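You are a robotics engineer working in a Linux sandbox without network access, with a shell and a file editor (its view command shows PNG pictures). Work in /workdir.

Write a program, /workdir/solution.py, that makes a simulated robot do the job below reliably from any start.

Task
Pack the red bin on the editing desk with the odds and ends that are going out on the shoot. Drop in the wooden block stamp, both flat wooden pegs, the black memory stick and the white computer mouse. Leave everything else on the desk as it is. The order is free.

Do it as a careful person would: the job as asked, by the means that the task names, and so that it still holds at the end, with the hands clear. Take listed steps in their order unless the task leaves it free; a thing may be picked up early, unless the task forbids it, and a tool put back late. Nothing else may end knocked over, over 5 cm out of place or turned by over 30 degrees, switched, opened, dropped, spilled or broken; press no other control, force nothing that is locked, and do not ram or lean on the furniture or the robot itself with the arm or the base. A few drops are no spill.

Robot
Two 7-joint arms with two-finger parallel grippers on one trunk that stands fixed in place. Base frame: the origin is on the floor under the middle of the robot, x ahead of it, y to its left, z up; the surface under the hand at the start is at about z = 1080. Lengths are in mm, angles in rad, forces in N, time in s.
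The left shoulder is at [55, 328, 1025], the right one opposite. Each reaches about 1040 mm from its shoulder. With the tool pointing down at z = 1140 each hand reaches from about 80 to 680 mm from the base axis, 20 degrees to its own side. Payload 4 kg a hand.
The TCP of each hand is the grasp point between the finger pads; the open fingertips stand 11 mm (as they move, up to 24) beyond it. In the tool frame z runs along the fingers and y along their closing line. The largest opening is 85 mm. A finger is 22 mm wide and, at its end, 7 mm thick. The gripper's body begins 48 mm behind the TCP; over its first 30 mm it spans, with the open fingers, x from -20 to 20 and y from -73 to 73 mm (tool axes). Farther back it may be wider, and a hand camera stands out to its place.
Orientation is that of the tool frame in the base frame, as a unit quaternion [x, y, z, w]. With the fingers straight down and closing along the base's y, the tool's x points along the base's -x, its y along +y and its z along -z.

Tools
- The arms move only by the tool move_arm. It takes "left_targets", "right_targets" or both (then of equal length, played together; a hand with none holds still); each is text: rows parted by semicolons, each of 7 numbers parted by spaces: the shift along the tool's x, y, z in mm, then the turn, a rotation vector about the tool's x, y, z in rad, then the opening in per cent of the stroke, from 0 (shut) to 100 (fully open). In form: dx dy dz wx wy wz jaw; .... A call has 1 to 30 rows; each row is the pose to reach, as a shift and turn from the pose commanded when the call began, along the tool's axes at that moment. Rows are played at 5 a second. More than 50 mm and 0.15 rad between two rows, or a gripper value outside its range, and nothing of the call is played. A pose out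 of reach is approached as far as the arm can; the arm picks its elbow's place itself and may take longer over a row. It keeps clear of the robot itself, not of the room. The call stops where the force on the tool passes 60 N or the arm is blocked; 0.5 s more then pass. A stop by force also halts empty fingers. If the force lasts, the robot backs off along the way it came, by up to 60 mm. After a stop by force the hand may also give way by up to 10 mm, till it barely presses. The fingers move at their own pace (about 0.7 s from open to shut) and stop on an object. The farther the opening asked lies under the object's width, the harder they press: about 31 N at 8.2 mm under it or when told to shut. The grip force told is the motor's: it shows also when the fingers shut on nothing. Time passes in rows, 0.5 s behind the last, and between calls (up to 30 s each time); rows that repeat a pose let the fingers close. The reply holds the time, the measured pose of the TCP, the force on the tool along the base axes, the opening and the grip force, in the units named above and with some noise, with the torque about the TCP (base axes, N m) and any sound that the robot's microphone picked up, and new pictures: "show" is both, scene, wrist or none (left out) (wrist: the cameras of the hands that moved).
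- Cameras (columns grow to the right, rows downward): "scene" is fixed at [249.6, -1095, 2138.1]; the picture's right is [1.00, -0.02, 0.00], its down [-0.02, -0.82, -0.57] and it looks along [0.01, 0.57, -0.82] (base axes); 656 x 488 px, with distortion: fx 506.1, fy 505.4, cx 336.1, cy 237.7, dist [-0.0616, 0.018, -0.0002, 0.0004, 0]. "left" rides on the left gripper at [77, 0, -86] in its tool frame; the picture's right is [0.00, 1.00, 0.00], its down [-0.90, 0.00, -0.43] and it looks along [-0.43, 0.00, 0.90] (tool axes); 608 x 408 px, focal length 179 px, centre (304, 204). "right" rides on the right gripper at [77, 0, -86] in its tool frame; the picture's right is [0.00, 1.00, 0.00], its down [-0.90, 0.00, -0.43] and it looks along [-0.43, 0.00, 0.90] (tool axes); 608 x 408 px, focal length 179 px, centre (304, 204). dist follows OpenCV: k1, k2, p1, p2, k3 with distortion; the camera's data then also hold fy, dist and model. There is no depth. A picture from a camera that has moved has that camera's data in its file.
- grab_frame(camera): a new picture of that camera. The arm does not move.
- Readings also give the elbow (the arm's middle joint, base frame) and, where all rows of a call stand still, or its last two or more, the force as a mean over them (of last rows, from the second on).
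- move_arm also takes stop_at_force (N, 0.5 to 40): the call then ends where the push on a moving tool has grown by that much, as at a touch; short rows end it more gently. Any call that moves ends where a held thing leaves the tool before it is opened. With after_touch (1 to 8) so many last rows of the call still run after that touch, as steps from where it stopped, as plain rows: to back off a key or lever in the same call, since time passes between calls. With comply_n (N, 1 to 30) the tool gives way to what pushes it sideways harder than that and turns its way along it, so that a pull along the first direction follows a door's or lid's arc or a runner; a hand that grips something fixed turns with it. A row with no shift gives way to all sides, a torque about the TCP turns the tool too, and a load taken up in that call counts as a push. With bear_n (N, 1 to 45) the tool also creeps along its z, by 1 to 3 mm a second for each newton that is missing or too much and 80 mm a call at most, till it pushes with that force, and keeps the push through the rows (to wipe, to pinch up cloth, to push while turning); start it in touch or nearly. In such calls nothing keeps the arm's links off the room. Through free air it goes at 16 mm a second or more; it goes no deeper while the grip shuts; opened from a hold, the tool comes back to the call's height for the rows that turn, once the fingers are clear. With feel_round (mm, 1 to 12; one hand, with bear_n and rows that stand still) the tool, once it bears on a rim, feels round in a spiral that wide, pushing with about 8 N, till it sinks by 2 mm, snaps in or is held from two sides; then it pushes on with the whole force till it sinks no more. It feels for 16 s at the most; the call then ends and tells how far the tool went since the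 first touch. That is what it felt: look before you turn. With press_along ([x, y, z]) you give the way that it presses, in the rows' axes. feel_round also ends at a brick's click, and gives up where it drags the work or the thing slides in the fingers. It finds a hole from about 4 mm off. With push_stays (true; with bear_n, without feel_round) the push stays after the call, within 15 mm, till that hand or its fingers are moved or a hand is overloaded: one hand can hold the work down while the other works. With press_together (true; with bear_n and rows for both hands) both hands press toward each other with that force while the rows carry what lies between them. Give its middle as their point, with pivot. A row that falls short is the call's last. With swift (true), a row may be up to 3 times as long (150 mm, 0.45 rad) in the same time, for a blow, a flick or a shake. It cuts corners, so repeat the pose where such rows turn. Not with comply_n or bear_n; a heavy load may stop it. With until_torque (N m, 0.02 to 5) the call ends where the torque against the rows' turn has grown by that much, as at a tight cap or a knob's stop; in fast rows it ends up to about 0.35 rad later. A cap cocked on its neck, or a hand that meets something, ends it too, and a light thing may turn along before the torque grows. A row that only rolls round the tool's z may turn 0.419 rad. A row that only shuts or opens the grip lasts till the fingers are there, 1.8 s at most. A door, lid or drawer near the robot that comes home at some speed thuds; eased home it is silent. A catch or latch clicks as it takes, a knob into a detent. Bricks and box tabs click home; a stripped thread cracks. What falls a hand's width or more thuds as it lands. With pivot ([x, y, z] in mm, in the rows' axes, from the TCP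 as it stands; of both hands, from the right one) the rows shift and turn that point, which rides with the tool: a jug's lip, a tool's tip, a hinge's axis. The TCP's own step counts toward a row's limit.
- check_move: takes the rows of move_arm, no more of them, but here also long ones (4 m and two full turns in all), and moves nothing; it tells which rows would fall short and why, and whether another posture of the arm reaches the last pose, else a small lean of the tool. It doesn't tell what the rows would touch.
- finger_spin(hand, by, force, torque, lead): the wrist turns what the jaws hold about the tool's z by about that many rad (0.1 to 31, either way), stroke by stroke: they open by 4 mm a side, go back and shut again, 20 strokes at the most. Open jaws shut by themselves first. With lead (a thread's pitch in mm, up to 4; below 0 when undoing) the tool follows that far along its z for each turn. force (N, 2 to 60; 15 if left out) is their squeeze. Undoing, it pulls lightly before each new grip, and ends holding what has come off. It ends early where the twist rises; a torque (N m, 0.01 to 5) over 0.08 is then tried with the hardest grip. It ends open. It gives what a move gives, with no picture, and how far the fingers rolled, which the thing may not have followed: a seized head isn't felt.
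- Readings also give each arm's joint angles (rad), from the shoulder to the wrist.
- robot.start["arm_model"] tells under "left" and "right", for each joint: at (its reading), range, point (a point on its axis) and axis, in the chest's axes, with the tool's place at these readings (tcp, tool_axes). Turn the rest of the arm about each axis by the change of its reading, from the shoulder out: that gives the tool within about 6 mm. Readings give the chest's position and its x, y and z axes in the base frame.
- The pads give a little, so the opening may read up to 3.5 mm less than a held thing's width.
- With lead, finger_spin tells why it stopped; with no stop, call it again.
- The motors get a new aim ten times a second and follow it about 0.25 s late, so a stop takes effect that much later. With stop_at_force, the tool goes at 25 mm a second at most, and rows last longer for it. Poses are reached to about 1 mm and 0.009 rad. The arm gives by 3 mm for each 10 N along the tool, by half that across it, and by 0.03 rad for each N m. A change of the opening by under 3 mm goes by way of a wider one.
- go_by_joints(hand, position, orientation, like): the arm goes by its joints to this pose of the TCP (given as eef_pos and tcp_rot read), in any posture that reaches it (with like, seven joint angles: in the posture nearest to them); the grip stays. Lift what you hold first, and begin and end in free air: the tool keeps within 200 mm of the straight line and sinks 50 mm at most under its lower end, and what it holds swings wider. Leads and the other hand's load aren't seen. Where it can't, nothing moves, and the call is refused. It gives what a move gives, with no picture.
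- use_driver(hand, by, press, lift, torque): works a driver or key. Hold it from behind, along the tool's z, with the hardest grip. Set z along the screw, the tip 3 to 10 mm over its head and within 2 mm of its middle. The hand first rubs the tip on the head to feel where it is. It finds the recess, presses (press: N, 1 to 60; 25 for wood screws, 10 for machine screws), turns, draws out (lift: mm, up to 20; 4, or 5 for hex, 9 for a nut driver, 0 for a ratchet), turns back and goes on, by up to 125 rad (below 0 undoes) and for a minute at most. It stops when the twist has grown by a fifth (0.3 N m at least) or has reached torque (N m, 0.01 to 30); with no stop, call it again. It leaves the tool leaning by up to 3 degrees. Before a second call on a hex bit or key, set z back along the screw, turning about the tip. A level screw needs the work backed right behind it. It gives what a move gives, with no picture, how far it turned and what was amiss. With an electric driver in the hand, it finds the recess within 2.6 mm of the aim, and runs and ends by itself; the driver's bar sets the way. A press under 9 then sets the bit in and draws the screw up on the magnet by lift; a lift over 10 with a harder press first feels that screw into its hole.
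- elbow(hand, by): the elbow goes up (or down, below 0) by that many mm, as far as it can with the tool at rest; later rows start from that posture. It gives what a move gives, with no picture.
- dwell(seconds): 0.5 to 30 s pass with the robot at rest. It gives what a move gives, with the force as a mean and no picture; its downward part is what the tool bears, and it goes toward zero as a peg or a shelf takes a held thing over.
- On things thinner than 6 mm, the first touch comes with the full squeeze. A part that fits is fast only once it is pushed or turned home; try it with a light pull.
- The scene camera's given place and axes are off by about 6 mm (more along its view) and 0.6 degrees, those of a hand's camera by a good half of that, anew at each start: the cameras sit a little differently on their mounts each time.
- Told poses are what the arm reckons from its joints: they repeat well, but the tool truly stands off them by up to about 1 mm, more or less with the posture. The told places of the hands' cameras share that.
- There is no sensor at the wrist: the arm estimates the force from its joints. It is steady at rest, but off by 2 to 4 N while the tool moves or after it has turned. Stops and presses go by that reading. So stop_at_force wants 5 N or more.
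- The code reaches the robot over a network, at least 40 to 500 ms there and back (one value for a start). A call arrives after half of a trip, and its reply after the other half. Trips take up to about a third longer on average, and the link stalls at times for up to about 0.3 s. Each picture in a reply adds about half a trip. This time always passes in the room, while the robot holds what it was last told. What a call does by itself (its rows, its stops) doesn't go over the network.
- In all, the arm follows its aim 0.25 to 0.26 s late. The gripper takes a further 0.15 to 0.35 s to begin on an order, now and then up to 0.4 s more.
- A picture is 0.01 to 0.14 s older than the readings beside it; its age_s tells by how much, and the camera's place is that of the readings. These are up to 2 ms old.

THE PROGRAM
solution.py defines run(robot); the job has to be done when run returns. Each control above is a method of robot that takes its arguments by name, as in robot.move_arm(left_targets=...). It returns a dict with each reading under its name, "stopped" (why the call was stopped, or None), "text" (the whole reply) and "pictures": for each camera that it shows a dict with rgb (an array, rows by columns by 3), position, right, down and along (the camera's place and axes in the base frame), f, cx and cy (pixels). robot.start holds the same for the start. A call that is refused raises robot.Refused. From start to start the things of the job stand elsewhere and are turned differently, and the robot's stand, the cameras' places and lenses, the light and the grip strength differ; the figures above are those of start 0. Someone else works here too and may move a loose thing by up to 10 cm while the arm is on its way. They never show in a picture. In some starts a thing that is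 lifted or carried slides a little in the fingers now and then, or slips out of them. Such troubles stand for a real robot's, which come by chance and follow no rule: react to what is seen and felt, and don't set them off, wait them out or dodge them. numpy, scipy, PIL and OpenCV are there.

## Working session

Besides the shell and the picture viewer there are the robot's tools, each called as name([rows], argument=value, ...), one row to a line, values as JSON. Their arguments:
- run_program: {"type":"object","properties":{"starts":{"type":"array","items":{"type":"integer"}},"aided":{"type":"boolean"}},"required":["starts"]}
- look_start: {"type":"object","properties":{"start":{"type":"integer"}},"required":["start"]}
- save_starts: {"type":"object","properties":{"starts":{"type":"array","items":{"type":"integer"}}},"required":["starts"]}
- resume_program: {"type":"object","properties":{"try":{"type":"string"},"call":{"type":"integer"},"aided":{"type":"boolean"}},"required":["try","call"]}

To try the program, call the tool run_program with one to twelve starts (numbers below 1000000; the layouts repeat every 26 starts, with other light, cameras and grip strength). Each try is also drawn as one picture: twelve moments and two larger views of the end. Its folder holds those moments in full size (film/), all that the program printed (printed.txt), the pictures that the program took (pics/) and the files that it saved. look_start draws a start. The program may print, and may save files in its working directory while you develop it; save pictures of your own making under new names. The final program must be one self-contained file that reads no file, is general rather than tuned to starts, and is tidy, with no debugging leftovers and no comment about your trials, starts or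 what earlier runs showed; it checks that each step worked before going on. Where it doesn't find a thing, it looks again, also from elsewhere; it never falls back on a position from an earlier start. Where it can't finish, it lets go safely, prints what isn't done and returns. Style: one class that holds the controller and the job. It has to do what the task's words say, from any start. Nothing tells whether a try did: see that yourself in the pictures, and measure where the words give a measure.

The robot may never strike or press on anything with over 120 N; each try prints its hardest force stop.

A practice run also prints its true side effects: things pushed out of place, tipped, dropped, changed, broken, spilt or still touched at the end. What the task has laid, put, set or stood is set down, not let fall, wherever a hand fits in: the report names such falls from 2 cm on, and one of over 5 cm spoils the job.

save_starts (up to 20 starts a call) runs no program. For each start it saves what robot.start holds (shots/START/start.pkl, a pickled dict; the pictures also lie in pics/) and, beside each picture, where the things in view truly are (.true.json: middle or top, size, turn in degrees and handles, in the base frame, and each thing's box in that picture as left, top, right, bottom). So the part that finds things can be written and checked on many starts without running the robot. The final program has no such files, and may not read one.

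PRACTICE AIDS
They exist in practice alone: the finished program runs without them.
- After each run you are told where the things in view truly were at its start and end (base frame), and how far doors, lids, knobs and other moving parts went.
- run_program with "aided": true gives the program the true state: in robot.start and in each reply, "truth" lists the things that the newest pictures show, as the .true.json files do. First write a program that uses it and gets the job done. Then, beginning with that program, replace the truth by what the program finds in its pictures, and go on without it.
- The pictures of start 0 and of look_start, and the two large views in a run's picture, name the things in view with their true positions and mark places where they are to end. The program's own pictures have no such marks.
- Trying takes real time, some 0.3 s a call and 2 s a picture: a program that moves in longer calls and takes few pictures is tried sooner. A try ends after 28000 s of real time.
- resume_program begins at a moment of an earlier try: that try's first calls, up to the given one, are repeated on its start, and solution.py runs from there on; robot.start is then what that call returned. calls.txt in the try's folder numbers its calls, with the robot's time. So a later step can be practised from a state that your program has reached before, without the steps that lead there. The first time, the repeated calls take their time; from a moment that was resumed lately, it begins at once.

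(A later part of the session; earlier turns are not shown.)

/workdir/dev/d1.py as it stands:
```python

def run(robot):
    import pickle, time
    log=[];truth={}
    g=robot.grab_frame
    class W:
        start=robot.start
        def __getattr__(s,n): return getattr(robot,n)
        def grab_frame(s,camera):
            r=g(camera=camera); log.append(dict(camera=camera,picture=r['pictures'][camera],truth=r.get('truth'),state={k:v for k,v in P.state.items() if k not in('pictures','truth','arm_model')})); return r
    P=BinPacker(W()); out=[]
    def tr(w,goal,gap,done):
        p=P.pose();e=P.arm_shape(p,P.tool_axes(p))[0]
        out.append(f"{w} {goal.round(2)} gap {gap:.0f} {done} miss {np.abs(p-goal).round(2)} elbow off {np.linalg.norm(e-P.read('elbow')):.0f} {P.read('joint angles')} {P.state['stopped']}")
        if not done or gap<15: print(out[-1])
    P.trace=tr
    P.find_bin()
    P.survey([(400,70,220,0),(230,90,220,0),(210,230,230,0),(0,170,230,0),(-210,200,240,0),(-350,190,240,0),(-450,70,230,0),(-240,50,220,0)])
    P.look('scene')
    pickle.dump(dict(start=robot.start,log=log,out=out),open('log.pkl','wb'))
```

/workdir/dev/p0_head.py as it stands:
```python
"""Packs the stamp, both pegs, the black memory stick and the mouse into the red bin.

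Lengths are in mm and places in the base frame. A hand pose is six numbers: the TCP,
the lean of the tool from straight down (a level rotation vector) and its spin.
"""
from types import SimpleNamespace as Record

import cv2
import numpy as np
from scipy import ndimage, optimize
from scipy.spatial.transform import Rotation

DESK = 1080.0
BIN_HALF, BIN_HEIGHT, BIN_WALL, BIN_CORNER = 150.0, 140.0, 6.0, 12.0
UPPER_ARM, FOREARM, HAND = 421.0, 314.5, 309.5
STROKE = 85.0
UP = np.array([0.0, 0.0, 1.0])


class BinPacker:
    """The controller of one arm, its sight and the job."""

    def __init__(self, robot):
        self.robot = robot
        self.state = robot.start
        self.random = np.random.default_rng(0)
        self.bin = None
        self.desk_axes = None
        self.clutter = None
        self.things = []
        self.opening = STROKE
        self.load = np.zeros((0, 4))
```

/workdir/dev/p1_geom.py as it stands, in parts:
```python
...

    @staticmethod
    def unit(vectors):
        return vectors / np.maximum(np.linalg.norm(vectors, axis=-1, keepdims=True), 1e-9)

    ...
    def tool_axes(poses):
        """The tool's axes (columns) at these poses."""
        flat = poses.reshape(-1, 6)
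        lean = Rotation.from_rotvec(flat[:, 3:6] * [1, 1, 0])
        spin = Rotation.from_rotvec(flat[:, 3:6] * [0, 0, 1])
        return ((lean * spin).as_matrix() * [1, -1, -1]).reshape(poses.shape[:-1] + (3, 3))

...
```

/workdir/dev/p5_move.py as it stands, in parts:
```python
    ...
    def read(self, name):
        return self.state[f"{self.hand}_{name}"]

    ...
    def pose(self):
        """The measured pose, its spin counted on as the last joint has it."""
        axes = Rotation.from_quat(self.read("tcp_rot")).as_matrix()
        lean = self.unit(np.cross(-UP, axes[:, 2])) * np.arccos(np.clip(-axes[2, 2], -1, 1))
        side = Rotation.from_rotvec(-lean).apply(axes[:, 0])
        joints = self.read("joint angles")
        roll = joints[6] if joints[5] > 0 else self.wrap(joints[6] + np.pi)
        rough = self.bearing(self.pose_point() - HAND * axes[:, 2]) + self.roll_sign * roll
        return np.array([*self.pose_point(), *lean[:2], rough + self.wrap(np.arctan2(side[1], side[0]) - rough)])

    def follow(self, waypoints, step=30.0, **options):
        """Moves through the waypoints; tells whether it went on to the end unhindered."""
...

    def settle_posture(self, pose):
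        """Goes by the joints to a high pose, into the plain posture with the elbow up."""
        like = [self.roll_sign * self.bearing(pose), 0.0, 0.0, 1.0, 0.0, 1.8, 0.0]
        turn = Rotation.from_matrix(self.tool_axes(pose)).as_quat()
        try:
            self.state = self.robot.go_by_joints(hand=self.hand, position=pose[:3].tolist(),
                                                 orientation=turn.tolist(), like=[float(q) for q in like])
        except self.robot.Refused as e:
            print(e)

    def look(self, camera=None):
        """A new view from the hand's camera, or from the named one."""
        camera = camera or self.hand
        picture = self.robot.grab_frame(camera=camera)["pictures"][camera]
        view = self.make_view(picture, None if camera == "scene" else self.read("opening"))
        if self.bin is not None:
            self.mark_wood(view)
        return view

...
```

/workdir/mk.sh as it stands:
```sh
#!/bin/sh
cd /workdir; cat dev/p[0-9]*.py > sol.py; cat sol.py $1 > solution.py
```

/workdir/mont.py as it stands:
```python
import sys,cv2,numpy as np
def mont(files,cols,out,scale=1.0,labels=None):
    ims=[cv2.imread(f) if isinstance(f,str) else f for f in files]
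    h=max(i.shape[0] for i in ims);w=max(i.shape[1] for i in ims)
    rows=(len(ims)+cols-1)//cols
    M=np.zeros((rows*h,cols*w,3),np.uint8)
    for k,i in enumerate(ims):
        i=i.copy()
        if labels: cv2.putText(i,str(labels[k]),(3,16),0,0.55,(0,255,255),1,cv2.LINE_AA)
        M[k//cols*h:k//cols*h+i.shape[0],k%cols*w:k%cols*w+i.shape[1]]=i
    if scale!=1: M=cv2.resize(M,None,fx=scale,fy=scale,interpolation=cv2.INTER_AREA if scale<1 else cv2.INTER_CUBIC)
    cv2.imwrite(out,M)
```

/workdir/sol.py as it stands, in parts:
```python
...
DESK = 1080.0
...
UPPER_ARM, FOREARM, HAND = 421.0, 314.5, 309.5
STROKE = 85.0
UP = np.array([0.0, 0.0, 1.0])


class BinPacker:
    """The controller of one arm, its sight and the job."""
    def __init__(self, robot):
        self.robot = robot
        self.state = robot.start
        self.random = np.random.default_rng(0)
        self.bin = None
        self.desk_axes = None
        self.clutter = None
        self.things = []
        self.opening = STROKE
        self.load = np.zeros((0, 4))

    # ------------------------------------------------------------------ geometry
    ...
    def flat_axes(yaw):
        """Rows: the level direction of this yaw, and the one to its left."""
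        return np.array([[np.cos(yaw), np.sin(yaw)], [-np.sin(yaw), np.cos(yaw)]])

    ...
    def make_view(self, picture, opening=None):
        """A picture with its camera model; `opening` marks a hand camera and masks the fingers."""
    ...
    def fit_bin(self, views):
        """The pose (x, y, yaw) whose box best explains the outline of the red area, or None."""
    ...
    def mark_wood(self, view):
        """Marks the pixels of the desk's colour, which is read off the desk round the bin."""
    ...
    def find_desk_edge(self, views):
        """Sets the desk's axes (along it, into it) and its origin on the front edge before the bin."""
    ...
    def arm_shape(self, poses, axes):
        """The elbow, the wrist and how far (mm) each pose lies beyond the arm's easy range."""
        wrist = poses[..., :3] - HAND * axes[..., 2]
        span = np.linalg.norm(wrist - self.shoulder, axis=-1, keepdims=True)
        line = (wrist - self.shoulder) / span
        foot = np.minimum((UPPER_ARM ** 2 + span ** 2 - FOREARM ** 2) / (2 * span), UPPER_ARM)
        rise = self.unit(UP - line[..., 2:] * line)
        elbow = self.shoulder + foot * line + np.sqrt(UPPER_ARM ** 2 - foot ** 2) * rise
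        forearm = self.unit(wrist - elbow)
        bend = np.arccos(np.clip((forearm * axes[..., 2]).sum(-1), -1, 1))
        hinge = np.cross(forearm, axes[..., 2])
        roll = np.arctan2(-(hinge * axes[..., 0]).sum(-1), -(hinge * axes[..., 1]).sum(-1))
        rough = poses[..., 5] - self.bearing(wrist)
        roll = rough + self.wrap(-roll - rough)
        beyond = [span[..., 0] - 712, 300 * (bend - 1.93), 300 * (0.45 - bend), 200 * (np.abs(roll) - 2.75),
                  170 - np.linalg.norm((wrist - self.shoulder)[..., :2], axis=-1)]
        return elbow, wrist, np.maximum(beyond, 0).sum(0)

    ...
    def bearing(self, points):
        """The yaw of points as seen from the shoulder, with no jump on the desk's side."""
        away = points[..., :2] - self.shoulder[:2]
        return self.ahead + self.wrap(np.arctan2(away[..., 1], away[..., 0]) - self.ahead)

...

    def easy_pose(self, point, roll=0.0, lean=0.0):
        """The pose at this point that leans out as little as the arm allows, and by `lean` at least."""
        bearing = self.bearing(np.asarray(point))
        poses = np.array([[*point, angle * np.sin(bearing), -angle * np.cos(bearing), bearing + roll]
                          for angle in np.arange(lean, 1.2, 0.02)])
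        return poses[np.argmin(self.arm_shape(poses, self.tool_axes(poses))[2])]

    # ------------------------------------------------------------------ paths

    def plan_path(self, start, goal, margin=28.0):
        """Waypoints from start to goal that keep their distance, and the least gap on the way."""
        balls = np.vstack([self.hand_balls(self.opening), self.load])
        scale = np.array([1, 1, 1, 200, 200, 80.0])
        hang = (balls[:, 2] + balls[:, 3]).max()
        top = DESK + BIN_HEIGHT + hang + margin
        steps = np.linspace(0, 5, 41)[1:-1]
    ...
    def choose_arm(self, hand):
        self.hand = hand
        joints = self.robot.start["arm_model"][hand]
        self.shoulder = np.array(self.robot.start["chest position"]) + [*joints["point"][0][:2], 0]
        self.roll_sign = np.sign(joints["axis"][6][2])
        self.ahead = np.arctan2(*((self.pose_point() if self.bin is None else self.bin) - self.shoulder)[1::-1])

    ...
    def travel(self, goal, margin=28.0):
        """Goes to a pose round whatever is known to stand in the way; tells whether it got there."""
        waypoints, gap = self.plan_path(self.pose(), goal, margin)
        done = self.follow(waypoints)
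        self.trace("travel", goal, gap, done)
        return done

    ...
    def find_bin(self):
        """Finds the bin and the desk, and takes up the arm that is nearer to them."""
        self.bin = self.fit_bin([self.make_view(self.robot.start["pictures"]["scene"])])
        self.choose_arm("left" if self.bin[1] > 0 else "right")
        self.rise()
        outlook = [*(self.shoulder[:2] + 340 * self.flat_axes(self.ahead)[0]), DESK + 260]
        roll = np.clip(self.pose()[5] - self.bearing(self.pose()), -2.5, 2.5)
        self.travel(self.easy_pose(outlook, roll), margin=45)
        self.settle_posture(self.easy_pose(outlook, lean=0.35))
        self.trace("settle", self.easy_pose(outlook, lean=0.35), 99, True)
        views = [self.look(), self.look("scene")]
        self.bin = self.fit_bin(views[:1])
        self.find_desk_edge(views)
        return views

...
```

run_program(starts=[13,24], aided=true)

```text
start 13: the program ran to its end; ended at 34 s after 23 calls; force stops 0; side effects: none; picture: runs/007_start13/film.png
truly, at the start (base frame, mm): archive stamp middle [160.0, 711.0, 1119.0], turned -68.0 degrees; outgoing bin middle [437.0, 406.0, 1150.0], turned 138.0 degrees; wooden peg middle [222.0, 495.0, 1083.0], turned 38.0 degrees; wooden peg middle [547.0, 106.0, 1083.0], turned -39.0 degrees; memory stick middle [280.0, 774.0, 1084.0], turned 94.0 degrees; computer mouse middle [708.0, 147.0, 1096.0], turned -30.0 degrees; wooden peg jaw middle [542.0, 110.0, 1090.0], turned to -0.0 degrees (shut 0.0, open 10.0); mouse mat middle [772.0, 133.0, 1081.0], turned -53.0 degrees; desk top middle [734.0, 455.0, 1057.0], slid to -0.0 (shut -140.0, open 60.0); memory stick middle [804.0, 452.0, 1084.0], turned -35.0 degrees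; memory stick middle [870.0, 411.0, 1084.0], turned -55.0 degrees; charging lead small plug middle [972.0, 214.0, 1083.0], turned -111.0 degrees; chair left armrest middle [465.0, -35.0, 889.0], turned to -0.0 degrees (shut -18.0, open 18.0); mobile phone middle [904.0, -34.0, 1084.0], turned -49.0 degrees; charging lead wide plug middle [913.0, 407.0, 1084.0], turned 168.0 degrees; charging lead middle [980.0, 327.0, 1082.0]
truly, at the end (base frame, mm): archive stamp middle [160.0, 711.0, 1119.0], turned -68.0 degrees; outgoing bin middle [437.0, 406.0, 1150.0], turned 138.0 degrees; wooden peg middle [222.0, 495.0, 1083.0], turned 38.0 degrees; memory stick middle [280.0, 774.0, 1084.0], turned 94.0 degrees; computer mouse middle [708.0, 147.0, 1096.0], turned -30.0 degrees; wooden peg jaw middle [217.0, 491.0, 1090.0], turned to -0.0 degrees (shut 0.0, open 10.0); travel mug lid middle [422.0, 816.0, 1262.0], turned -45.0 degrees; earbud middle [212.0, 808.0, 1085.0], turned 23.0 degrees; travel mug middle [422.0, 816.0, 1165.0], turned -45.0 degrees; chair left armrest middle [465.0, -35.0, 889.0], turned to -0.0 degrees (shut -18.0, open 18.0); bottle cap middle [23.0, 872.0, 1280.0], turned -45.0 degrees; keyboard page down key middle [-12.0, 774.0, 1091.0], slid to -0.0 (shut 0.0, open 2.0); keyboard page up key middle [2.0, 788.0, 1091.0], slid to -0.0 (shut 0.0, open 2.0); keyboard right key middle [-56.0, 730.0, 1091.0], slid to -0.0 (shut 0.0, open 2.0); chair right armrest middle [772.0, -526.0, 889.0], turned to -0.0 degrees (shut -18.0, open 18.0); keyboard end key middle [-27.0, 789.0, 1091.0], slid to -0.0 (shut 0.0, open 2.0)
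truly, parts that move: wooden peg jaw turns from 0 (shut) to 10 (open) degrees: -0 at the start, -0 to -0 on the way, -0 at the end; desk top slides from -140 (shut) to 60 (open) mm: -0 at the start, -0 to -0 on the way, -0 at the end; chair left armrest turns from -18 (shut) to 18 (open) degrees: -0 at the start, -0 to -0 on the way, -0 at the end; chair right armrest turns from -18 (shut) to 18 (open) degrees: -0 at the start, -0 to -0 on the way, -0 at the end; chair seat turns from 0 (shut) to 360 (open) degrees: 0 at the start, 0 to 0 on the way, 0 at the end; wooden peg jaw turns from 0 (shut) to 10 (open) degrees: -0 at the start, -0 to -0 on the way, -0 at the end; wooden peg jaw turns from 0 (shut) to 10 (open) degrees: -0 at the start, -0 to -0 on the way, -0 at the end; edit monitor power key slides from 0 (shut) to 2 (open) mm: -0 at the start, -0 to -0 on the way, -0 at the end
it found no way there; nothing moved

start 24: the program ran to its end; ended at 52 s after 24 calls; force stops 0; side effects: none; picture: runs/007_start24/film.png
truly, at the start (base frame, mm): archive stamp middle [360.0, 689.0, 1119.0], turned -56.0 degrees; outgoing bin middle [448.0, 397.0, 1150.0], turned 42.0 degrees; wooden peg middle [263.0, 751.0, 1083.0], turned 6.0 degrees; wooden peg middle [668.0, 322.0, 1083.0], turned -174.0 degrees; memory stick middle [152.0, 664.0, 1084.0], turned -69.0 degrees; computer mouse middle [708.0, 147.0, 1096.0], turned -30.0 degrees; wooden peg jaw middle [674.0, 323.0, 1090.0], turned to -0.0 degrees (shut 0.0, open 10.0); desk top middle [734.0, 455.0, 1057.0], slid to -0.0 (shut -140.0, open 60.0); memory stick middle [804.0, 452.0, 1084.0], turned -35.0 degrees; mouse mat middle [772.0, 133.0, 1081.0], turned -53.0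 degrees; standing desk up key middle [834.0, -222.0, 1027.0], slid to -0.0 (shut 0.0, open 2.0); memory stick middle [870.0, 411.0, 1084.0], turned -55.0 degrees; phone stand middle [788.0, 578.0, 1140.0], turned -65.0 degrees; chair left armrest middle [465.0, -35.0, 889.0], turned to -0.0 degrees (shut -18.0, open 18.0); chair right armrest middle [772.0, -526.0, 889.0], turned to -0.0 degrees (shut -18.0, open 18.0); cue sheet page middle [650.0, 699.0, 1272.0], its own corners [[516.0, 677.0, 1255.0], [642.0, 563.0, 1258.0], [785.0, 722.0, 1275.0], [658.0, 835.0, 1275.0]], 100% lying open
truly, at the end (base frame, mm): archive stamp middle [360.0, 689.0, 1119.0], turned -56.0 degrees; outgoing bin middle [448.0, 397.0, 1150.0], turned 42.0 degrees; wooden peg middle [263.0, 751.0, 1083.0], turned 6.0 degrees; wooden peg middle [668.0, 322.0, 1083.0], turned -174.0 degrees; memory stick middle [152.0, 664.0, 1084.0], turned -69.0 degrees; computer mouse middle [708.0, 147.0, 1096.0], turned -30.0 degrees; wooden peg jaw middle [256.0, 750.0, 1090.0], turned to -0.0 degrees (shut 0.0, open 10.0); travel mug lid middle [422.0, 816.0, 1262.0], turned -45.0 degrees; earbud middle [212.0, 808.0, 1085.0], turned 23.0 degrees; standing desk up key middle [834.0, -222.0, 1027.0], slid to -0.0 (shut 0.0, open 2.0); travel mug middle [422.0, 816.0, 1165.0], turned -45.0 degrees; chair left armrest middle [465.0, -35.0, 889.0], turned to -0.0 degrees (shut -18.0, open 18.0); keyboard page down key middle [-12.0, 774.0, 1091.0], slid to -0.0 (shut 0.0, open 2.0); bottle cap middle [23.0, 872.0, 1280.0], turned -45.0 degrees; keyboard page up key middle [2.0, 788.0, 1091.0], slid to -0.0 (shut 0.0, open 2.0); keyboard right key middle [-56.0, 730.0, 1091.0], slid to -0.0 (shut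 0.0, open 2.0)
truly, parts that move: wooden peg jaw turns from 0 (shut) to 10 (open) degrees: -0 at the start, -0 to -0 on the way, -0 at the end; desk top slides from -140 (shut) to 60 (open) mm: -0 at the start, -0 to -0 on the way, -0 at the end; standing desk up key slides from 0 (shut) to 2 (open) mm: -0 at the start, -0 to -0 on the way, -0 at the end; chair left armrest turns from -18 (shut) to 18 (open) degrees: -0 at the start, -0 to -0 on the way, -0 at the end; chair right armrest turns from -18 (shut) to 18 (open) degrees: -0 at the start, -0 to -0 on the way, -0 at the end; chair seat turns from 0 (shut) to 360 (open) degrees: 0 at the start, 0 to 0 on the way, 0 at the end; keyboard page up key slides from 0 (shut) to 2 (open) mm: -0 at the start, -0 to -0 on the way, -0 at the end; keyboard page down key slides from 0 (shut) to 2 (open) mm: -0 at the start, -0 to -0 on the way, -0 at the end
```

```bash
cd /workdir; python3 -c "
import pickle,re
for s in (13,24):
    for l in pickle.load(open(f'runs/007_start{s}/log.pkl','rb'))['out']: print(re.sub(r'\[.*?\] gap','gap',re.sub(r'miss \[.*?\]','',l),1))
"
```

```text
travel gap 44 True  elbow off 57 [1.518, 0.117, 2.053, 0.955, 2.927, -1.943, -0.424] None
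settle gap 99 True  elbow off 57 [1.518, 0.117, 2.053, 0.955, 2.927, -1.943, -0.424] None
travel gap 70 True  elbow off 110 [0.78, 0.663, 1.562, 0.56, 1.948, -1.745, -2.843] None
travel gap 67 True  elbow off 117 [0.698, 0.578, 1.614, 0.606, 2.1, -2.025, -2.787] None
travel gap 42 True  elbow off 107 [0.415, 0.623, 1.571, 0.541, 1.997, -1.843, -2.847] None
travel gap 42 True  elbow off 161 [0.684, 0.435, 1.892, 0.956, 2.372, -1.962, -2.628] None
travel gap 81 True  elbow off 148 [0.311, 0.375, 1.932, 0.969, 2.482, -1.95, -2.663] None
travel gap 88 True  elbow off 133 [-0.131, 0.363, 1.784, 0.92, 2.498, -1.939, -2.702] None
travel gap 119 True  elbow off 135 [-0.021, 0.297, 2.133, 1.117, 2.653, -1.854, -2.697] None
travel gap 82 True  elbow off 240 [0.756, 0.489, 2.714, 1.328, 2.573, -2.019, -2.347] None
travel gap 23 True  elbow off 30 [2.04, 0.051, 2.386, 0.956, -0.094, 1.92, 2.618] None
settle gap 99 True  elbow off 8 [-0.061, -0.052, 0.103, 0.995, 0.005, 1.847, -0.002] None
travel gap 77 True  elbow off 21 [0.314, 0.506, -0.211, 0.524, 0.148, 1.534, -0.045] None
travel gap 69 True  elbow off 18 [0.147, 0.421, -0.18, 0.543, 0.096, 1.824, -0.033] None
travel gap 49 True  elbow off 14 [-0.03, 0.459, -0.117, 0.536, 0.087, 1.597, -0.026] None
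travel gap 50 True  elbow off 7 [-0.274, 0.138, -0.037, 0.901, 0.005, 1.758, 0.0] None
travel gap 82 True  elbow off 1 [-0.572, 0.073, 0.213, 0.941, -0.028, 1.78, 0.021] None
travel gap 89 True  elbow off 9 [-0.78, 0.108, 0.391, 0.906, -0.065, 1.789, 0.052] None
travel gap 120 True  elbow off 20 [-0.892, -0.072, 0.515, 1.114, 0.052, 1.738, -0.045] None
travel gap 77 True  elbow off 27 [-0.677, -0.297, 0.093, 1.326, 0.058, 1.758, -0.058] None<string>:4: DeprecationWarning: 'count' is passed as positional argument
```

```bash
cd /workdir; python3 - <<'E'
s=open('dev/p5_move.py').read()
a=s.index("    def settle_posture");b=s.index("    def look(self")
s=s[:a]+'''    def by_joints(self, pose):
        """Goes by the joints to a high pose, in the plain posture; tells whether there was a way."""
        like = [float(self.roll_sign * self.bearing(pose)), 0.0, 0.0, 1.0, 0.0, 1.8, 0.0]
        turn = Rotation.from_matrix(self.tool_axes(pose)).as_quat().tolist()
        try:
            self.state = self.robot.go_by_joints(hand=self.hand, position=pose[:3].tolist(),
                                                 orientation=turn, like=like)
        except self.robot.Refused:
            return False
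        return not self.state["stopped"]

    def settle_posture(self, pose):
        """Takes up the plain posture; a wrist bent the other way is first stretched to turn it over."""
        if self.by_joints(pose) and self.read("joint angles")[5] > 0:
            return
        here = self.pose()
        wrist = here[:3] - HAND * self.tool_axes(here)[:, 2]
        stretched = here.copy()
        stretched[3:5] = 0.87 * self.lean_of(self.unit(wrist - self.read("elbow")))
        swing = np.linspace(here, stretched, 16)
        swing[:, :3] = wrist + HAND * self.tool_axes(swing)[..., 2]
        self.follow(swing[1:])
        swing[:, 5] = pose[5]
        self.by_joints(swing[-1])
        self.follow([*swing[::-1], pose])

'''+s[b:]
s=s.replace("""        lean = self.unit(np.cross(-UP, axes[:, 2])) * np.arccos(np.clip(-axes[2, 2], -1, 1))
        side = Rotation.from_rotvec(-lean).apply(axes[:, 0])""","""        lean = self.lean_of(axes[:, 2])
        side = Rotation.from_rotvec([*-lean, 0]).apply(axes[:, 0])""").replace("*lean[:2], rough","*lean, rough")
open('dev/p5_move.py','w').write(s)
s=open('dev/p1_geom.py').read()
s=s.replace('''    @staticmethod
    def tip_length''','''    def lean_of(self, direction):
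        """The lean that turns the tool from straight down into this direction."""
        angle = np.arccos(np.clip(-direction[..., 2:], -1, 1))
        return self.unit(np.cross(-UP, direction))[..., :2] * angle

    @staticmethod
    def tip_length''')
open('dev/p1_geom.py','w').write(s)
E
./mk.sh dev/d1.py
```

```text
(no output)
```

run_program(starts=[39,38,47,28], aided=true)

```text
start 39: the program ran to its end; ended at 45 s after 22 calls; force stops 1, the hardest at 89 N; side effects: post bin was pushed out of place; picture: runs/008_start39/film.png
truly, at the start (base frame, mm): archive stamp middle [160.0, 711.0, 1119.0], turned -68.0 degrees; outgoing bin middle [437.0, 406.0, 1150.0], turned 138.0 degrees; wooden peg middle [547.0, 106.0, 1083.0], turned -39.0 degrees; memory stick middle [280.0, 774.0, 1084.0], turned 94.0 degrees; computer mouse middle [708.0, 147.0, 1096.0], turned -30.0 degrees; wooden peg jaw middle [542.0, 110.0, 1090.0], turned to -0.0 degrees (shut 0.0, open 10.0); mouse mat middle [772.0, 133.0, 1081.0], turned -53.0 degrees; desk top middle [734.0, 455.0, 1057.0], slid to -0.0 (shut -140.0, open 60.0); memory stick middle [804.0, 452.0, 1084.0], turned -35.0 degrees; memory stick middle [870.0, 411.0, 1084.0], turned -55.0 degrees; chair left armrest middle [465.0, -35.0, 889.0], turned to -0.0 degrees (shut -18.0, open 18.0); mobile phone middle [904.0, -34.0, 1084.0], turned -49.0 degrees; charging lead wide plug middle [913.0, 407.0, 1084.0], turned 168.0 degrees; charging lead middle [980.0, 327.0, 1082.0]; chair right armrest middle [772.0, -526.0, 889.0], turned to -0.0 degrees (shut -18.0, open 18.0); phone stand middle [788.0, 578.0, 1140.0], turned -65.0 degrees
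truly, at the end (base frame, mm): archive stamp middle [160.0, 711.0, 1119.0], turned -68.0 degrees; outgoing bin middle [435.0, 472.0, 1150.0], turned 132.0 degrees; wooden peg middle [222.0, 495.0, 1083.0], turned 38.0 degrees; memory stick middle [280.0, 774.0, 1084.0], turned 94.0 degrees; computer mouse middle [708.0, 147.0, 1096.0], turned -30.0 degrees; wooden peg jaw middle [217.0, 491.0, 1090.0], turned to -0.0 degrees (shut 0.0, open 10.0); earbud middle [212.0, 808.0, 1085.0], turned 23.0 degrees; bottle cap middle [23.0, 872.0, 1280.0], turned -45.0 degrees; keyboard page down key middle [-12.0, 774.0, 1091.0], slid to -0.0 (shut 0.0, open 2.0); keyboard right key middle [-56.0, 730.0, 1091.0], slid to -0.0 (shut 0.0, open 2.0); keyboard page up key middle [2.0, 788.0, 1091.0], slid to -0.0 (shut 0.0, open 2.0); travel mug lid middle [422.0, 816.0, 1262.0], turned -45.0 degrees; keyboard up key middle [-56.0, 760.0, 1091.0], slid to -0.0 (shut 0.0, open 2.0); keyboard end key middle [-27.0, 789.0, 1091.0], slid to -0.0 (shut 0.0, open 2.0); keyboard down key middle [-71.0, 745.0, 1091.0], slid to -0.0 (shut 0.0, open 2.0); keyboard home key middle [-13.0, 803.0, 1091.0], slid to -0.0 (shut 0.0, open 2.0)
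truly, parts that move: wooden peg jaw turns from 0 (shut) to 10 (open) degrees: -0 at the start, -0 to -0 on the way, -0 at the end; desk top slides from -140 (shut) to 60 (open) mm: -0 at the start, -0.1 to -0 on the way, -0.1 at the end; chair left armrest turns from -18 (shut) to 18 (open) degrees: -0 at the start, -0 to -0 on the way, -0 at the end; chair right armrest turns from -18 (shut) to 18 (open) degrees: -0 at the start, -0 to -0 on the way, -0 at the end; wooden peg jaw turns from 0 (shut) to 10 (open) degrees: -0 at the start, -0 to -0 on the way, -0 at the end; wooden peg jaw turns from 0 (shut) to 10 (open) degrees: -0 at the start, -0 to -0 on the way, -0 at the end; chair seat turns from 0 (shut) to 360 (open) degrees: 0 at the start, 0 to 0 on the way, 0 at the end; edit monitor power key slides from 0 (shut) to 2 (open) mm: -0 at the start, -0 to -0 on the way, -0 at the end
travel [ 3.9434e+02  3.9180e+02  1.3400e+03  5.0000e-02 -3.0000e-01  2.6800e+00] gap 9 False miss [125.46  66.9    7.7    0.68   0.43   1.13] elbow off 19 [1.829, 0.014, 2.456, 1.379, -0.937, 1.497, -0.997] None

start 38: the program ran to its end; ended at 52 s after 24 calls; force stops 0; side effects: none; picture: runs/008_start38/film.png
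truly, at the start (base frame, mm): archive stamp middle [761.0, -406.0, 1119.0], turned 89.0 degrees; outgoing bin middle [454.0, -567.0, 1150.0], turned -44.0 degrees; wooden peg middle [692.0, -103.0, 1083.0], turned 11.0 degrees; wooden peg middle [232.0, -660.0, 1083.0], turned -16.0 degrees; memory stick middle [686.0, -245.0, 1084.0], turned 59.0 degrees; computer mouse middle [147.0, -778.0, 1096.0], turned -120.0 degrees; mixer channel six pan knob middle [467.0, 452.0, 810.0], turned to -0.0 degrees (shut -135.0, open 135.0); mixer channel eight pan knob middle [506.0, 413.0, 810.0], turned to -0.0 degrees (shut -135.0, open 135.0); mixer channel five pan knob middle [448.0, 472.0, 810.0], turned to -0.0 degrees (shut -135.0, open 135.0); mixer channel eight fader middle [448.0, 356.0, 782.0], slid to 30.0 (shut 0.0, open 60.0); mixer channel seven mute key middle [468.0, 414.0, 793.0], slid to -0.0 (shut 0.0, open 2.0); wooden peg jaw middle [225.0, -659.0, 1090.0], turned to -0.0 degrees (shut 0.0, open 10.0); mixer channel nine pan knob middle [525.0, 394.0, 810.0], turned to -0.0 degrees (shut -135.0, open 135.0); mixer channel seven fader middle [409.0, 355.0, 773.0], slid to -0.0 (shut 0.0, open 60.0); mixer channel six fader middle [389.0, 374.0, 773.0], slid to -0.0 (shut 0.0, open 60.0); mixer channel six bass knob middle [490.0, 475.0, 820.0], turned to -0.0 degrees (shut -135.0, open 135.0)
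truly, at the end (base frame, mm): archive stamp middle [761.0, -406.0, 1119.0], turned 89.0 degrees; outgoing bin middle [454.0, -567.0, 1150.0], turned -44.0 degrees; wooden peg middle [692.0, -103.0, 1083.0], turned 11.0 degrees; wooden peg middle [232.0, -660.0, 1083.0], turned -16.0 degrees; memory stick middle [686.0, -245.0, 1084.0], turned 59.0 degrees; computer mouse middle [147.0, -778.0, 1096.0], turned -120.0 degrees; wooden peg jaw middle [685.0, -105.0, 1090.0], turned to -0.0 degrees (shut 0.0, open 10.0); mixer channel seven pan knob middle [486.0, 433.0, 810.0], turned to -0.0 degrees (shut -135.0, open 135.0); mixer channel six pan knob middle [467.0, 452.0, 810.0], turned to -0.0 degrees (shut -135.0, open 135.0); earbud middle [808.0, -283.0, 1085.0], turned -67.0 degrees; mixer channel eight pan knob middle [506.0, 413.0, 810.0], turned to -0.0 degrees (shut -135.0, open 135.0); mixer channel five pan knob middle [448.0, 472.0, 810.0], turned to -0.0 degrees (shut -135.0, open 135.0); mixer channel eight fader middle [448.0, 356.0, 782.0], slid to 30.0 (shut 0.0, open 60.0); mixer channel nine pan knob middle [525.0, 394.0, 810.0], turned to -0.0 degrees (shut -135.0, open 135.0); mixer channel seven fader middle [409.0, 355.0, 773.0], slid to -0.0 (shut 0.0, open 60.0); mixer channel seven bass knob middle [510.0, 456.0, 820.0], turned to -0.0 degrees (shut -135.0, open 135.0)
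truly, parts that move: mixer channel six pan knob turns from -135 (shut) to 135 (open) degrees: -0 at the start, -0 to -0 on the way, -0 at the end; mixer channel eight pan knob turns from -135 (shut) to 135 (open) degrees: -0 at the start, -0 to -0 on the way, -0 at the end; mixer channel five pan knob turns from -135 (shut) to 135 (open) degrees: -0 at the start, -0 to -0 on the way, -0 at the end; mixer channel eight fader slides from 0 (shut) to 60 (open) mm: 30 at the start, 30 to 30 on the way, 30 at the end; mixer channel seven mute key slides from 0 (shut) to 2 (open) mm: -0 at the start, -0 to -0 on the way, -0 at the end; wooden peg jaw turns from 0 (shut) to 10 (open) degrees: -0 at the start, -0 to -0 on the way, -0 at the end; mixer channel nine pan knob turns from -135 (shut) to 135 (open) degrees: -0 at the start, -0 to -0 on the way, -0 at the end; mixer channel seven fader slides from 0 (shut) to 60 (open) mm: -0 at the start, -0 to -0 on the way, -0 at the end

start 47: the program ran to its end; ended at 47 s after 23 calls; force stops 0; side effects: none; picture: runs/008_start47/film.png
truly, at the start (base frame, mm): archive stamp middle [677.0, -416.0, 1119.0], turned 89.0 degrees; outgoing bin middle [343.0, -610.0, 1150.0], turned 134.0 degrees; wooden peg middle [570.0, -256.0, 1083.0], turned 21.0 degrees; wooden peg middle [83.0, -696.0, 1083.0], turned -118.0 degrees; memory stick middle [880.0, -396.0, 1084.0], turned 46.0 degrees; computer mouse middle [147.0, -778.0, 1096.0], turned -120.0 degrees; mouse mat middle [133.0, -843.0, 1081.0], turned -143.0 degrees; wooden peg jaw middle [87.0, -690.0, 1090.0], turned to -0.0 degrees (shut 0.0, open 10.0); desk top middle [455.0, -804.0, 1057.0], slid to -0.0 (shut -140.0, open 60.0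); memory stick middle [411.0, -940.0, 1084.0], turned -145.0 degrees; memory stick middle [452.0, -874.0, 1084.0], turned -125.0 degrees; charging lead small plug middle [214.0, -1043.0, 1083.0], turned 159.0 degrees; charging lead wide plug middle [407.0, -984.0, 1084.0], turned 78.0 degrees; charging lead middle [327.0, -1051.0, 1082.0]; mixer channel seven pan knob middle [486.0, 433.0, 810.0], turned to -0.0 degrees (shut -135.0, open 135.0); mixer channel six pan knob middle [467.0, 452.0, 810.0], turned to -0.0 degrees (shut -135.0, open 135.0)
truly, at the end (base frame, mm): archive stamp middle [677.0, -416.0, 1119.0], turned 89.0 degrees; outgoing bin middle [343.0, -610.0, 1150.0], turned 134.0 degrees; wooden peg middle [570.0, -256.0, 1083.0], turned 21.0 degrees; wooden peg middle [83.0, -696.0, 1083.0], turned -118.0 degrees; memory stick middle [880.0, -396.0, 1084.0], turned 46.0 degrees; computer mouse middle [147.0, -778.0, 1096.0], turned -120.0 degrees; wooden peg jaw middle [564.0, -258.0, 1090.0], turned to -0.0 degrees (shut 0.0, open 10.0); mixer channel seven pan knob middle [486.0, 433.0, 810.0], turned to -0.0 degrees (shut -135.0, open 135.0); mixer channel six pan knob middle [467.0, 452.0, 810.0], turned to -0.0 degrees (shut -135.0, open 135.0); mixer channel eight pan knob middle [506.0, 413.0, 810.0], turned to -0.0 degrees (shut -135.0, open 135.0); mixer channel five pan knob middle [448.0, 472.0, 810.0], turned to -0.0 degrees (shut -135.0, open 135.0); mixer channel eight fader middle [448.0, 356.0, 782.0], slid to 30.0 (shut 0.0, open 60.0); mixer channel nine pan knob middle [525.0, 394.0, 810.0], turned to -0.0 degrees (shut -135.0, open 135.0); mixer channel seven bass knob middle [510.0, 456.0, 820.0], turned to -0.0 degrees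 (shut -135.0, open 135.0); mixer channel seven fader middle [409.0, 355.0, 773.0], slid to -0.0 (shut 0.0, open 60.0); mixer channel six bass knob middle [490.0, 475.0, 820.0], turned to -0.0 degrees (shut -135.0, open 135.0)
truly, parts that move: wooden peg jaw turns from 0 (shut) to 10 (open) degrees: -0 at the start, -0 to -0 on the way, -0 at the end; desk top slides from -140 (shut) to 60 (open) mm: -0 at the start, -0 to -0 on the way, -0 at the end; mixer channel seven pan knob turns from -135 (shut) to 135 (open) degrees: -0 at the start, -0 to -0 on the way, -0 at the end; mixer channel six pan knob turns from -135 (shut) to 135 (open) degrees: -0 at the start, -0 to -0 on the way, -0 at the end; mixer channel five pan knob turns from -135 (shut) to 135 (open) degrees: -0 at the start, -0 to -0 on the way, -0 at the end; mixer channel eight fader slides from 0 (shut) to 60 (open) mm: 30 at the start, 30 to 30 on the way, 30 at the end; mixer channel seven bass knob turns from -135 (shut) to 135 (open) degrees: -0 at the start, -0 to -0 on the way, -0 at the end; mixer channel seven fader slides from 0 (shut) to 60 (open) mm: -0 at the start, -0 to -0 on the way, -0 at the end

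start 28: the program ran to its end; ended at 49 s after 22 calls; force stops 0; side effects: none; picture: runs/008_start28/film.png
truly, at the start (base frame, mm): archive stamp middle [218.0, 761.0, 1119.0], turned -94.0 degrees; outgoing bin middle [495.0, 453.0, 1150.0], turned -45.0 degrees; wooden peg middle [213.0, 623.0, 1083.0], turned 2.0 degrees; wooden peg middle [549.0, 209.0, 1083.0], turned -5.0 degrees; memory stick middle [339.0, 879.0, 1084.0], turned 150.0 degrees; computer mouse middle [743.0, 182.0, 1096.0], turned -30.0 degrees; wooden peg jaw middle [543.0, 209.0, 1090.0], turned to -0.0 degrees (shut 0.0, open 10.0); chair left armrest middle [501.0, 0.0, 889.0], turned to -0.0 degrees (shut -18.0, open 18.0); wooden peg jaw middle [206.0, 623.0, 1090.0], turned to -0.0 degrees (shut 0.0, open 10.0); standing desk up key middle [869.0, -186.0, 1027.0], slid to -0.0 (shut 0.0, open 2.0); chair right armrest middle [808.0, -491.0, 889.0], turned to -0.0 degrees (shut -18.0, open 18.0); chair seat middle [605.0, -278.0, 707.0], turned to 0.0 degrees (shut 0.0, open 360.0)
truly, at the end (base frame, mm): archive stamp middle [218.0, 761.0, 1119.0], turned -94.0 degrees; outgoing bin middle [495.0, 453.0, 1150.0], turned -45.0 degrees; wooden peg middle [213.0, 623.0, 1083.0], turned 2.0 degrees; wooden peg middle [549.0, 209.0, 1083.0], turned -5.0 degrees; memory stick middle [339.0, 879.0, 1084.0], turned 150.0 degrees; computer mouse middle [743.0, 182.0, 1096.0], turned -30.0 degrees; wooden peg jaw middle [206.0, 623.0, 1090.0], turned to -0.0 degrees (shut 0.0, open 10.0); earbud middle [247.0, 843.0, 1085.0], turned 23.0 degrees; travel mug lid middle [457.0, 851.0, 1262.0], turned -45.0 degrees; travel mug middle [457.0, 851.0,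 1165.0], turned -45.0 degrees; keyboard page down key middle [23.0, 809.0, 1091.0], slid to -0.0 (shut 0.0, open 2.0); keyboard right key middle [-21.0, 766.0, 1091.0], slid to -0.0 (shut 0.0, open 2.0); keyboard page up key middle [37.0, 824.0, 1091.0], slid to -0.0 (shut 0.0, open 2.0); bottle cap middle [58.0, 907.0, 1280.0], turned -45.0 degrees; standing desk up key middle [869.0, -186.0, 1027.0], slid to -0.0 (shut 0.0, open 2.0); chair left armrest middle [501.0, 0.0, 889.0], turned to -0.0 degrees (shut -18.0, open 18.0)
truly, parts that move: wooden peg jaw turns from 0 (shut) to 10 (open) degrees: -0 at the start, -0 to -0 on the way, -0 at the end; chair left armrest turns from -18 (shut) to 18 (open) degrees: -0 at the start, -0 to -0 on the way, -0 at the end; wooden peg jaw turns from 0 (shut) to 10 (open) degrees: -0 at the start, -0 to -0 on the way, -0 at the end; standing desk up key slides from 0 (shut) to 2 (open) mm: -0 at the start, -0 to -0 on the way, -0 at the end; chair right armrest turns from -18 (shut) to 18 (open) degrees: -0 at the start, -0 to -0 on the way, -0 at the end; chair seat turns from 0 (shut) to 360 (open) degrees: 0 at the start, 0 to 0 on the way, 0 at the end; wooden peg jaw turns from 0 (shut) to 10 (open) degrees: -0 at the start, -0 to -0 on the way, -0 at the end; desk top slides from -140 (shut) to 60 (open) mm: -0 at the start, -0 to -0 on the way, -0 at the end
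```

```bash
cd /workdir; cat runs/008_start39/calls.txt | head -8; python3 - <<'E'
import pickle,numpy as np,types
from sol import *
np.set_printoptions(suppress=True,linewidth=150,precision=2)
D=pickle.load(open('runs/008_start39/log.pkl','rb'));st=D['start']
print(st['left_joint angles'],st['left_eef_pos'],st['left_elbow'],st['left_tcp_rot'])
P=BinPacker(types.SimpleNamespace(start=st));P.bin=P.fit_bin([P.make_view(st['pictures']['scene'])]);print(P.bin)
P.choose_arm('left');here=P.pose();up=P.easy_pose(here[:3]+55*UP,here[5]-P.bearing(here));print(here,up)
goal=P.easy_pose([*(P.shoulder[:2]+340*P.flat_axes(P.ahead)[0]),DESK+260],np.clip(up[5]-P.bearing(up),-2.5,2.5))
k,gap=P.plan_path(up,goal,45);print(k,gap)
for l in D['out'][:3]:print(l[-170:])
E
python3 -c "
from mont import *
import glob
f=sorted(glob.glob('runs/008_start39/film/*'));print(f)
mont(f[:4],4,'v/a.png',.6)"
```

```text
1 3.8 s move_arm
2 8.5 s move_arm
3 15.8 s go_by_joints
4 16.0 s grab_frame
5 16.3 s grab_frame
6 21.3 s move_arm
7 21.6 s grab_frame
8 24.6 s move_arm
[0.55, 0.826, 1.26, 0.59, -0.894, 2.025, -3.06] [616.7, 193.5, 1129.3] [333.0, 175.2, 1304.9] [0.0, 1.0, 0.0, 0.0]
[432.26 398.81   0.83]
[ 616.7   193.5  1129.3     0.     -0.      3.14] [ 616.7   193.5  1184.3    -0.28   -1.13    3.14]
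[[ 538.2   -54.51 1564.77   -2.32    0.21    2.83]
 [ 480.01  104.08 1465.47   -1.39   -0.17    2.59]
 [ 461.94  252.22 1368.54   -0.61   -0.39    2.55]
 [ 434.66  343.37 1333.51   -0.17   -0.41    2.58]
 [ 394.34  391.8  1340.      0.05   -0.3     2.68]] 6.3674193253926035
03  5.0000e-02 -3.0000e-01  2.6800e+00] gap 9 False miss [125.46  66.9    7.7    0.68   0.43   1.13] elbow off 19 [1.829, 0.014, 2.456, 1.379, -0.937, 1.497, -0.997] None
0e+02  1.3400e+03  6.0000e-02 -3.4000e-01  1.8000e-01] gap 99 True miss [0.06 0.2  0.3  0.   0.   0.  ] elbow off 7 [-0.141, -0.049, 0.042, 0.988, 0.003, 1.852, 0.0] None
+01  1.3000e+03 -1.9000e-01 -4.7000e-01 -3.9000e-01] gap 89 True miss [0.44 1.25 0.6  0.   0.   0.  ] elbow off 19 [0.325, 0.49, -0.208, 0.499, 0.143, 1.648, -0.045] None
['runs/008_start39/film/00_0s.png', 'runs/008_start39/film/01_9s.png', 'runs/008_start39/film/02_16s.png', 'runs/008_start39/film/03_16s.png', 'runs/008_start39/film/04_21s.png', 'runs/008_start39/film/05_27s.png', 'runs/008_start39/film/06_27s.png', 'runs/008_start39/film/07_34s.png', 'runs/008_start39/film/08_40s.png', 'runs/008_start39/film/09_45s.png', 'runs/008_start39/film/10_45s.png', 'runs/008_start39/film/11_45s.png']
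```

View /workdir/v/a.png

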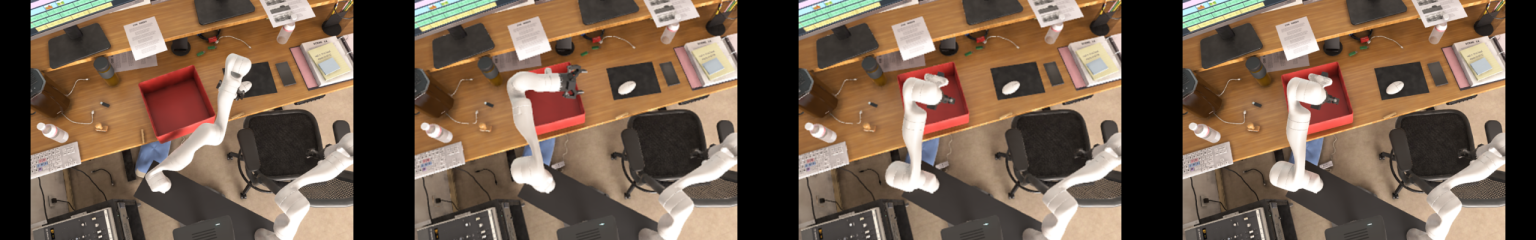

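```bash
cd /workdir; python3 - <<'E'
s=open('dev/p4_plan.py').read()
a=s.index("        bearing = self.bearing(np.asarray(point))");b=s.index("    # ------------------------------------------------------------------ paths")
s=s[:a]+'''        bearing = self.bearing(np.asarray(point))
        poses = np.array([[*point, angle * np.sin(bearing), -angle * np.cos(bearing), bearing]
                          for angle in np.arange(lean, MOST_LEAN, 0.02)])
        return poses[np.argmin(self.arm_shape(poses, self.tool_axes(poses))[2])] + [0, 0, 0, 0, 0, roll]

'''+s[b:]
s=s.replace("200 * (np.abs(roll) - 2.75),\n","\n                  200 * (np.abs(roll) - self.roll_range), 300 * (np.linalg.norm(poses[..., 3:5], axis=-1) - MOST_LEAN),\n").replace("(0.45 - bend), \n","(0.45 - bend),\n")
open('dev/p4_plan.py','w').write(s)
s=open('dev/p0_head.py').read()
s=s.replace("STROKE = 85.0\n","STROKE = 85.0\nMOST_LEAN, MOST_ROLL = 1.0, 2.7\n").replace("        self.opening = STROKE\n","        self.opening = STROKE\n        self.roll_range = MOST_ROLL\n")
open('dev/p0_head.py','w').write(s)
s=open('dev/p6_job.py').read()
s=s.replace("""        roll = np.clip(self.pose()[5] - self.bearing(self.pose()), -2.5, 2.5)
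        self.travel(self.easy_pose(outlook, roll), margin=45)
""","""        roll = self.pose()[5] - self.bearing(self.pose())
        self.roll_range = max(MOST_ROLL, abs(roll) + 0.1)
        self.travel(self.easy_pose(outlook, np.clip(roll, -2.2, 2.2)), margin=45)
        self.roll_range = MOST_ROLL
""")
open('dev/p6_job.py','w').write(s)
E
./mk.sh dev/d1.py
cat > data.py <<'E'
import pickle,numpy as np,types,glob,cv2
import sol
from sol import *
from deskf import frame
np.set_printoptions(suppress=True,linewidth=160,precision=2)
def load(path,n=None):
    D=pickle.load(open(path+'/log.pkl','rb'));st=D['start']
    P=BinPacker(types.SimpleNamespace(start=st))
    P.bin=P.fit_bin([P.make_view(st['pictures']['scene'])]);P.choose_arm('left' if P.bin[1]>0 else 'right')
    views=[];T={}
    for l in D['log'][:n]:
        v=P.make_view(l['picture'],None if l['camera']=='scene' else l['state'][P.hand+'_opening']);P.mark_wood(v);v.truth=l.get('truth');v.state=l['state'];views.append(v)
    for tr in [st.get('truth')]+[v.truth for v in views[:11]]:
        for t in tr or []: T.setdefault((t['name'],tuple(t['centre'])),t)
    P.find_desk_edge(views[:2])
    return P,views,list(T.values()),D
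def bgr(v): return np.clip(v.rgb[...,::-1],0,255).astype(np.uint8).copy()
E
python3 - <<'E'
from data import *
from mont import mont
ims=[]
for p in ['007_start13','007_start24','008_start39','008_start38','008_start47','008_start28']:
    P,V,T,D=load('runs/'+p)
    b=[t for t in T if t['name']=='outgoing bin'][-1]
    e=lambda q:None if q is None else np.r_[q[:2]-b['centre'][:2],(np.degrees(q[2])-b['yaw']+45)%90-45].round(1)
    W=[v for v in V if v.on_hand]
    print(p,'all',e(P.fit_bin(W)),'each',[None if q is None else int(np.hypot(*q[:2])) for q in (e(P.fit_bin([v])) for v in W)])
    if p=='008_start47': mont([bgr(v) for v in W],3,'v/a.png',.8)
E
```

```text
007_start13 all [-2.5 -2.9 -0.1] each [8, None, 5, None, 8, 16, 4, 13, 9]
007_start24 all [-2.3 -4.7 -0.5] each [6, None, 5, None, 5, 6, 7, 6, 6]
008_start39 all [-1.8 -2.4 -0.1] each [6, None, 8, 4, 5, 8, 5, 6, 6]
008_start38 all [9.  3.8 0. ] each [10, 21, 16, 9, 7, 6, None, None, 15]
008_start47 all [-2.7 -2.7 -0.1] each [3, 230, 3, 2, 3, 6, None, None, 7]
008_start28 all [ 2.3 -1.   0.2] each [1, None, 5, 232, 2, 2, 5, 5, 3]
```

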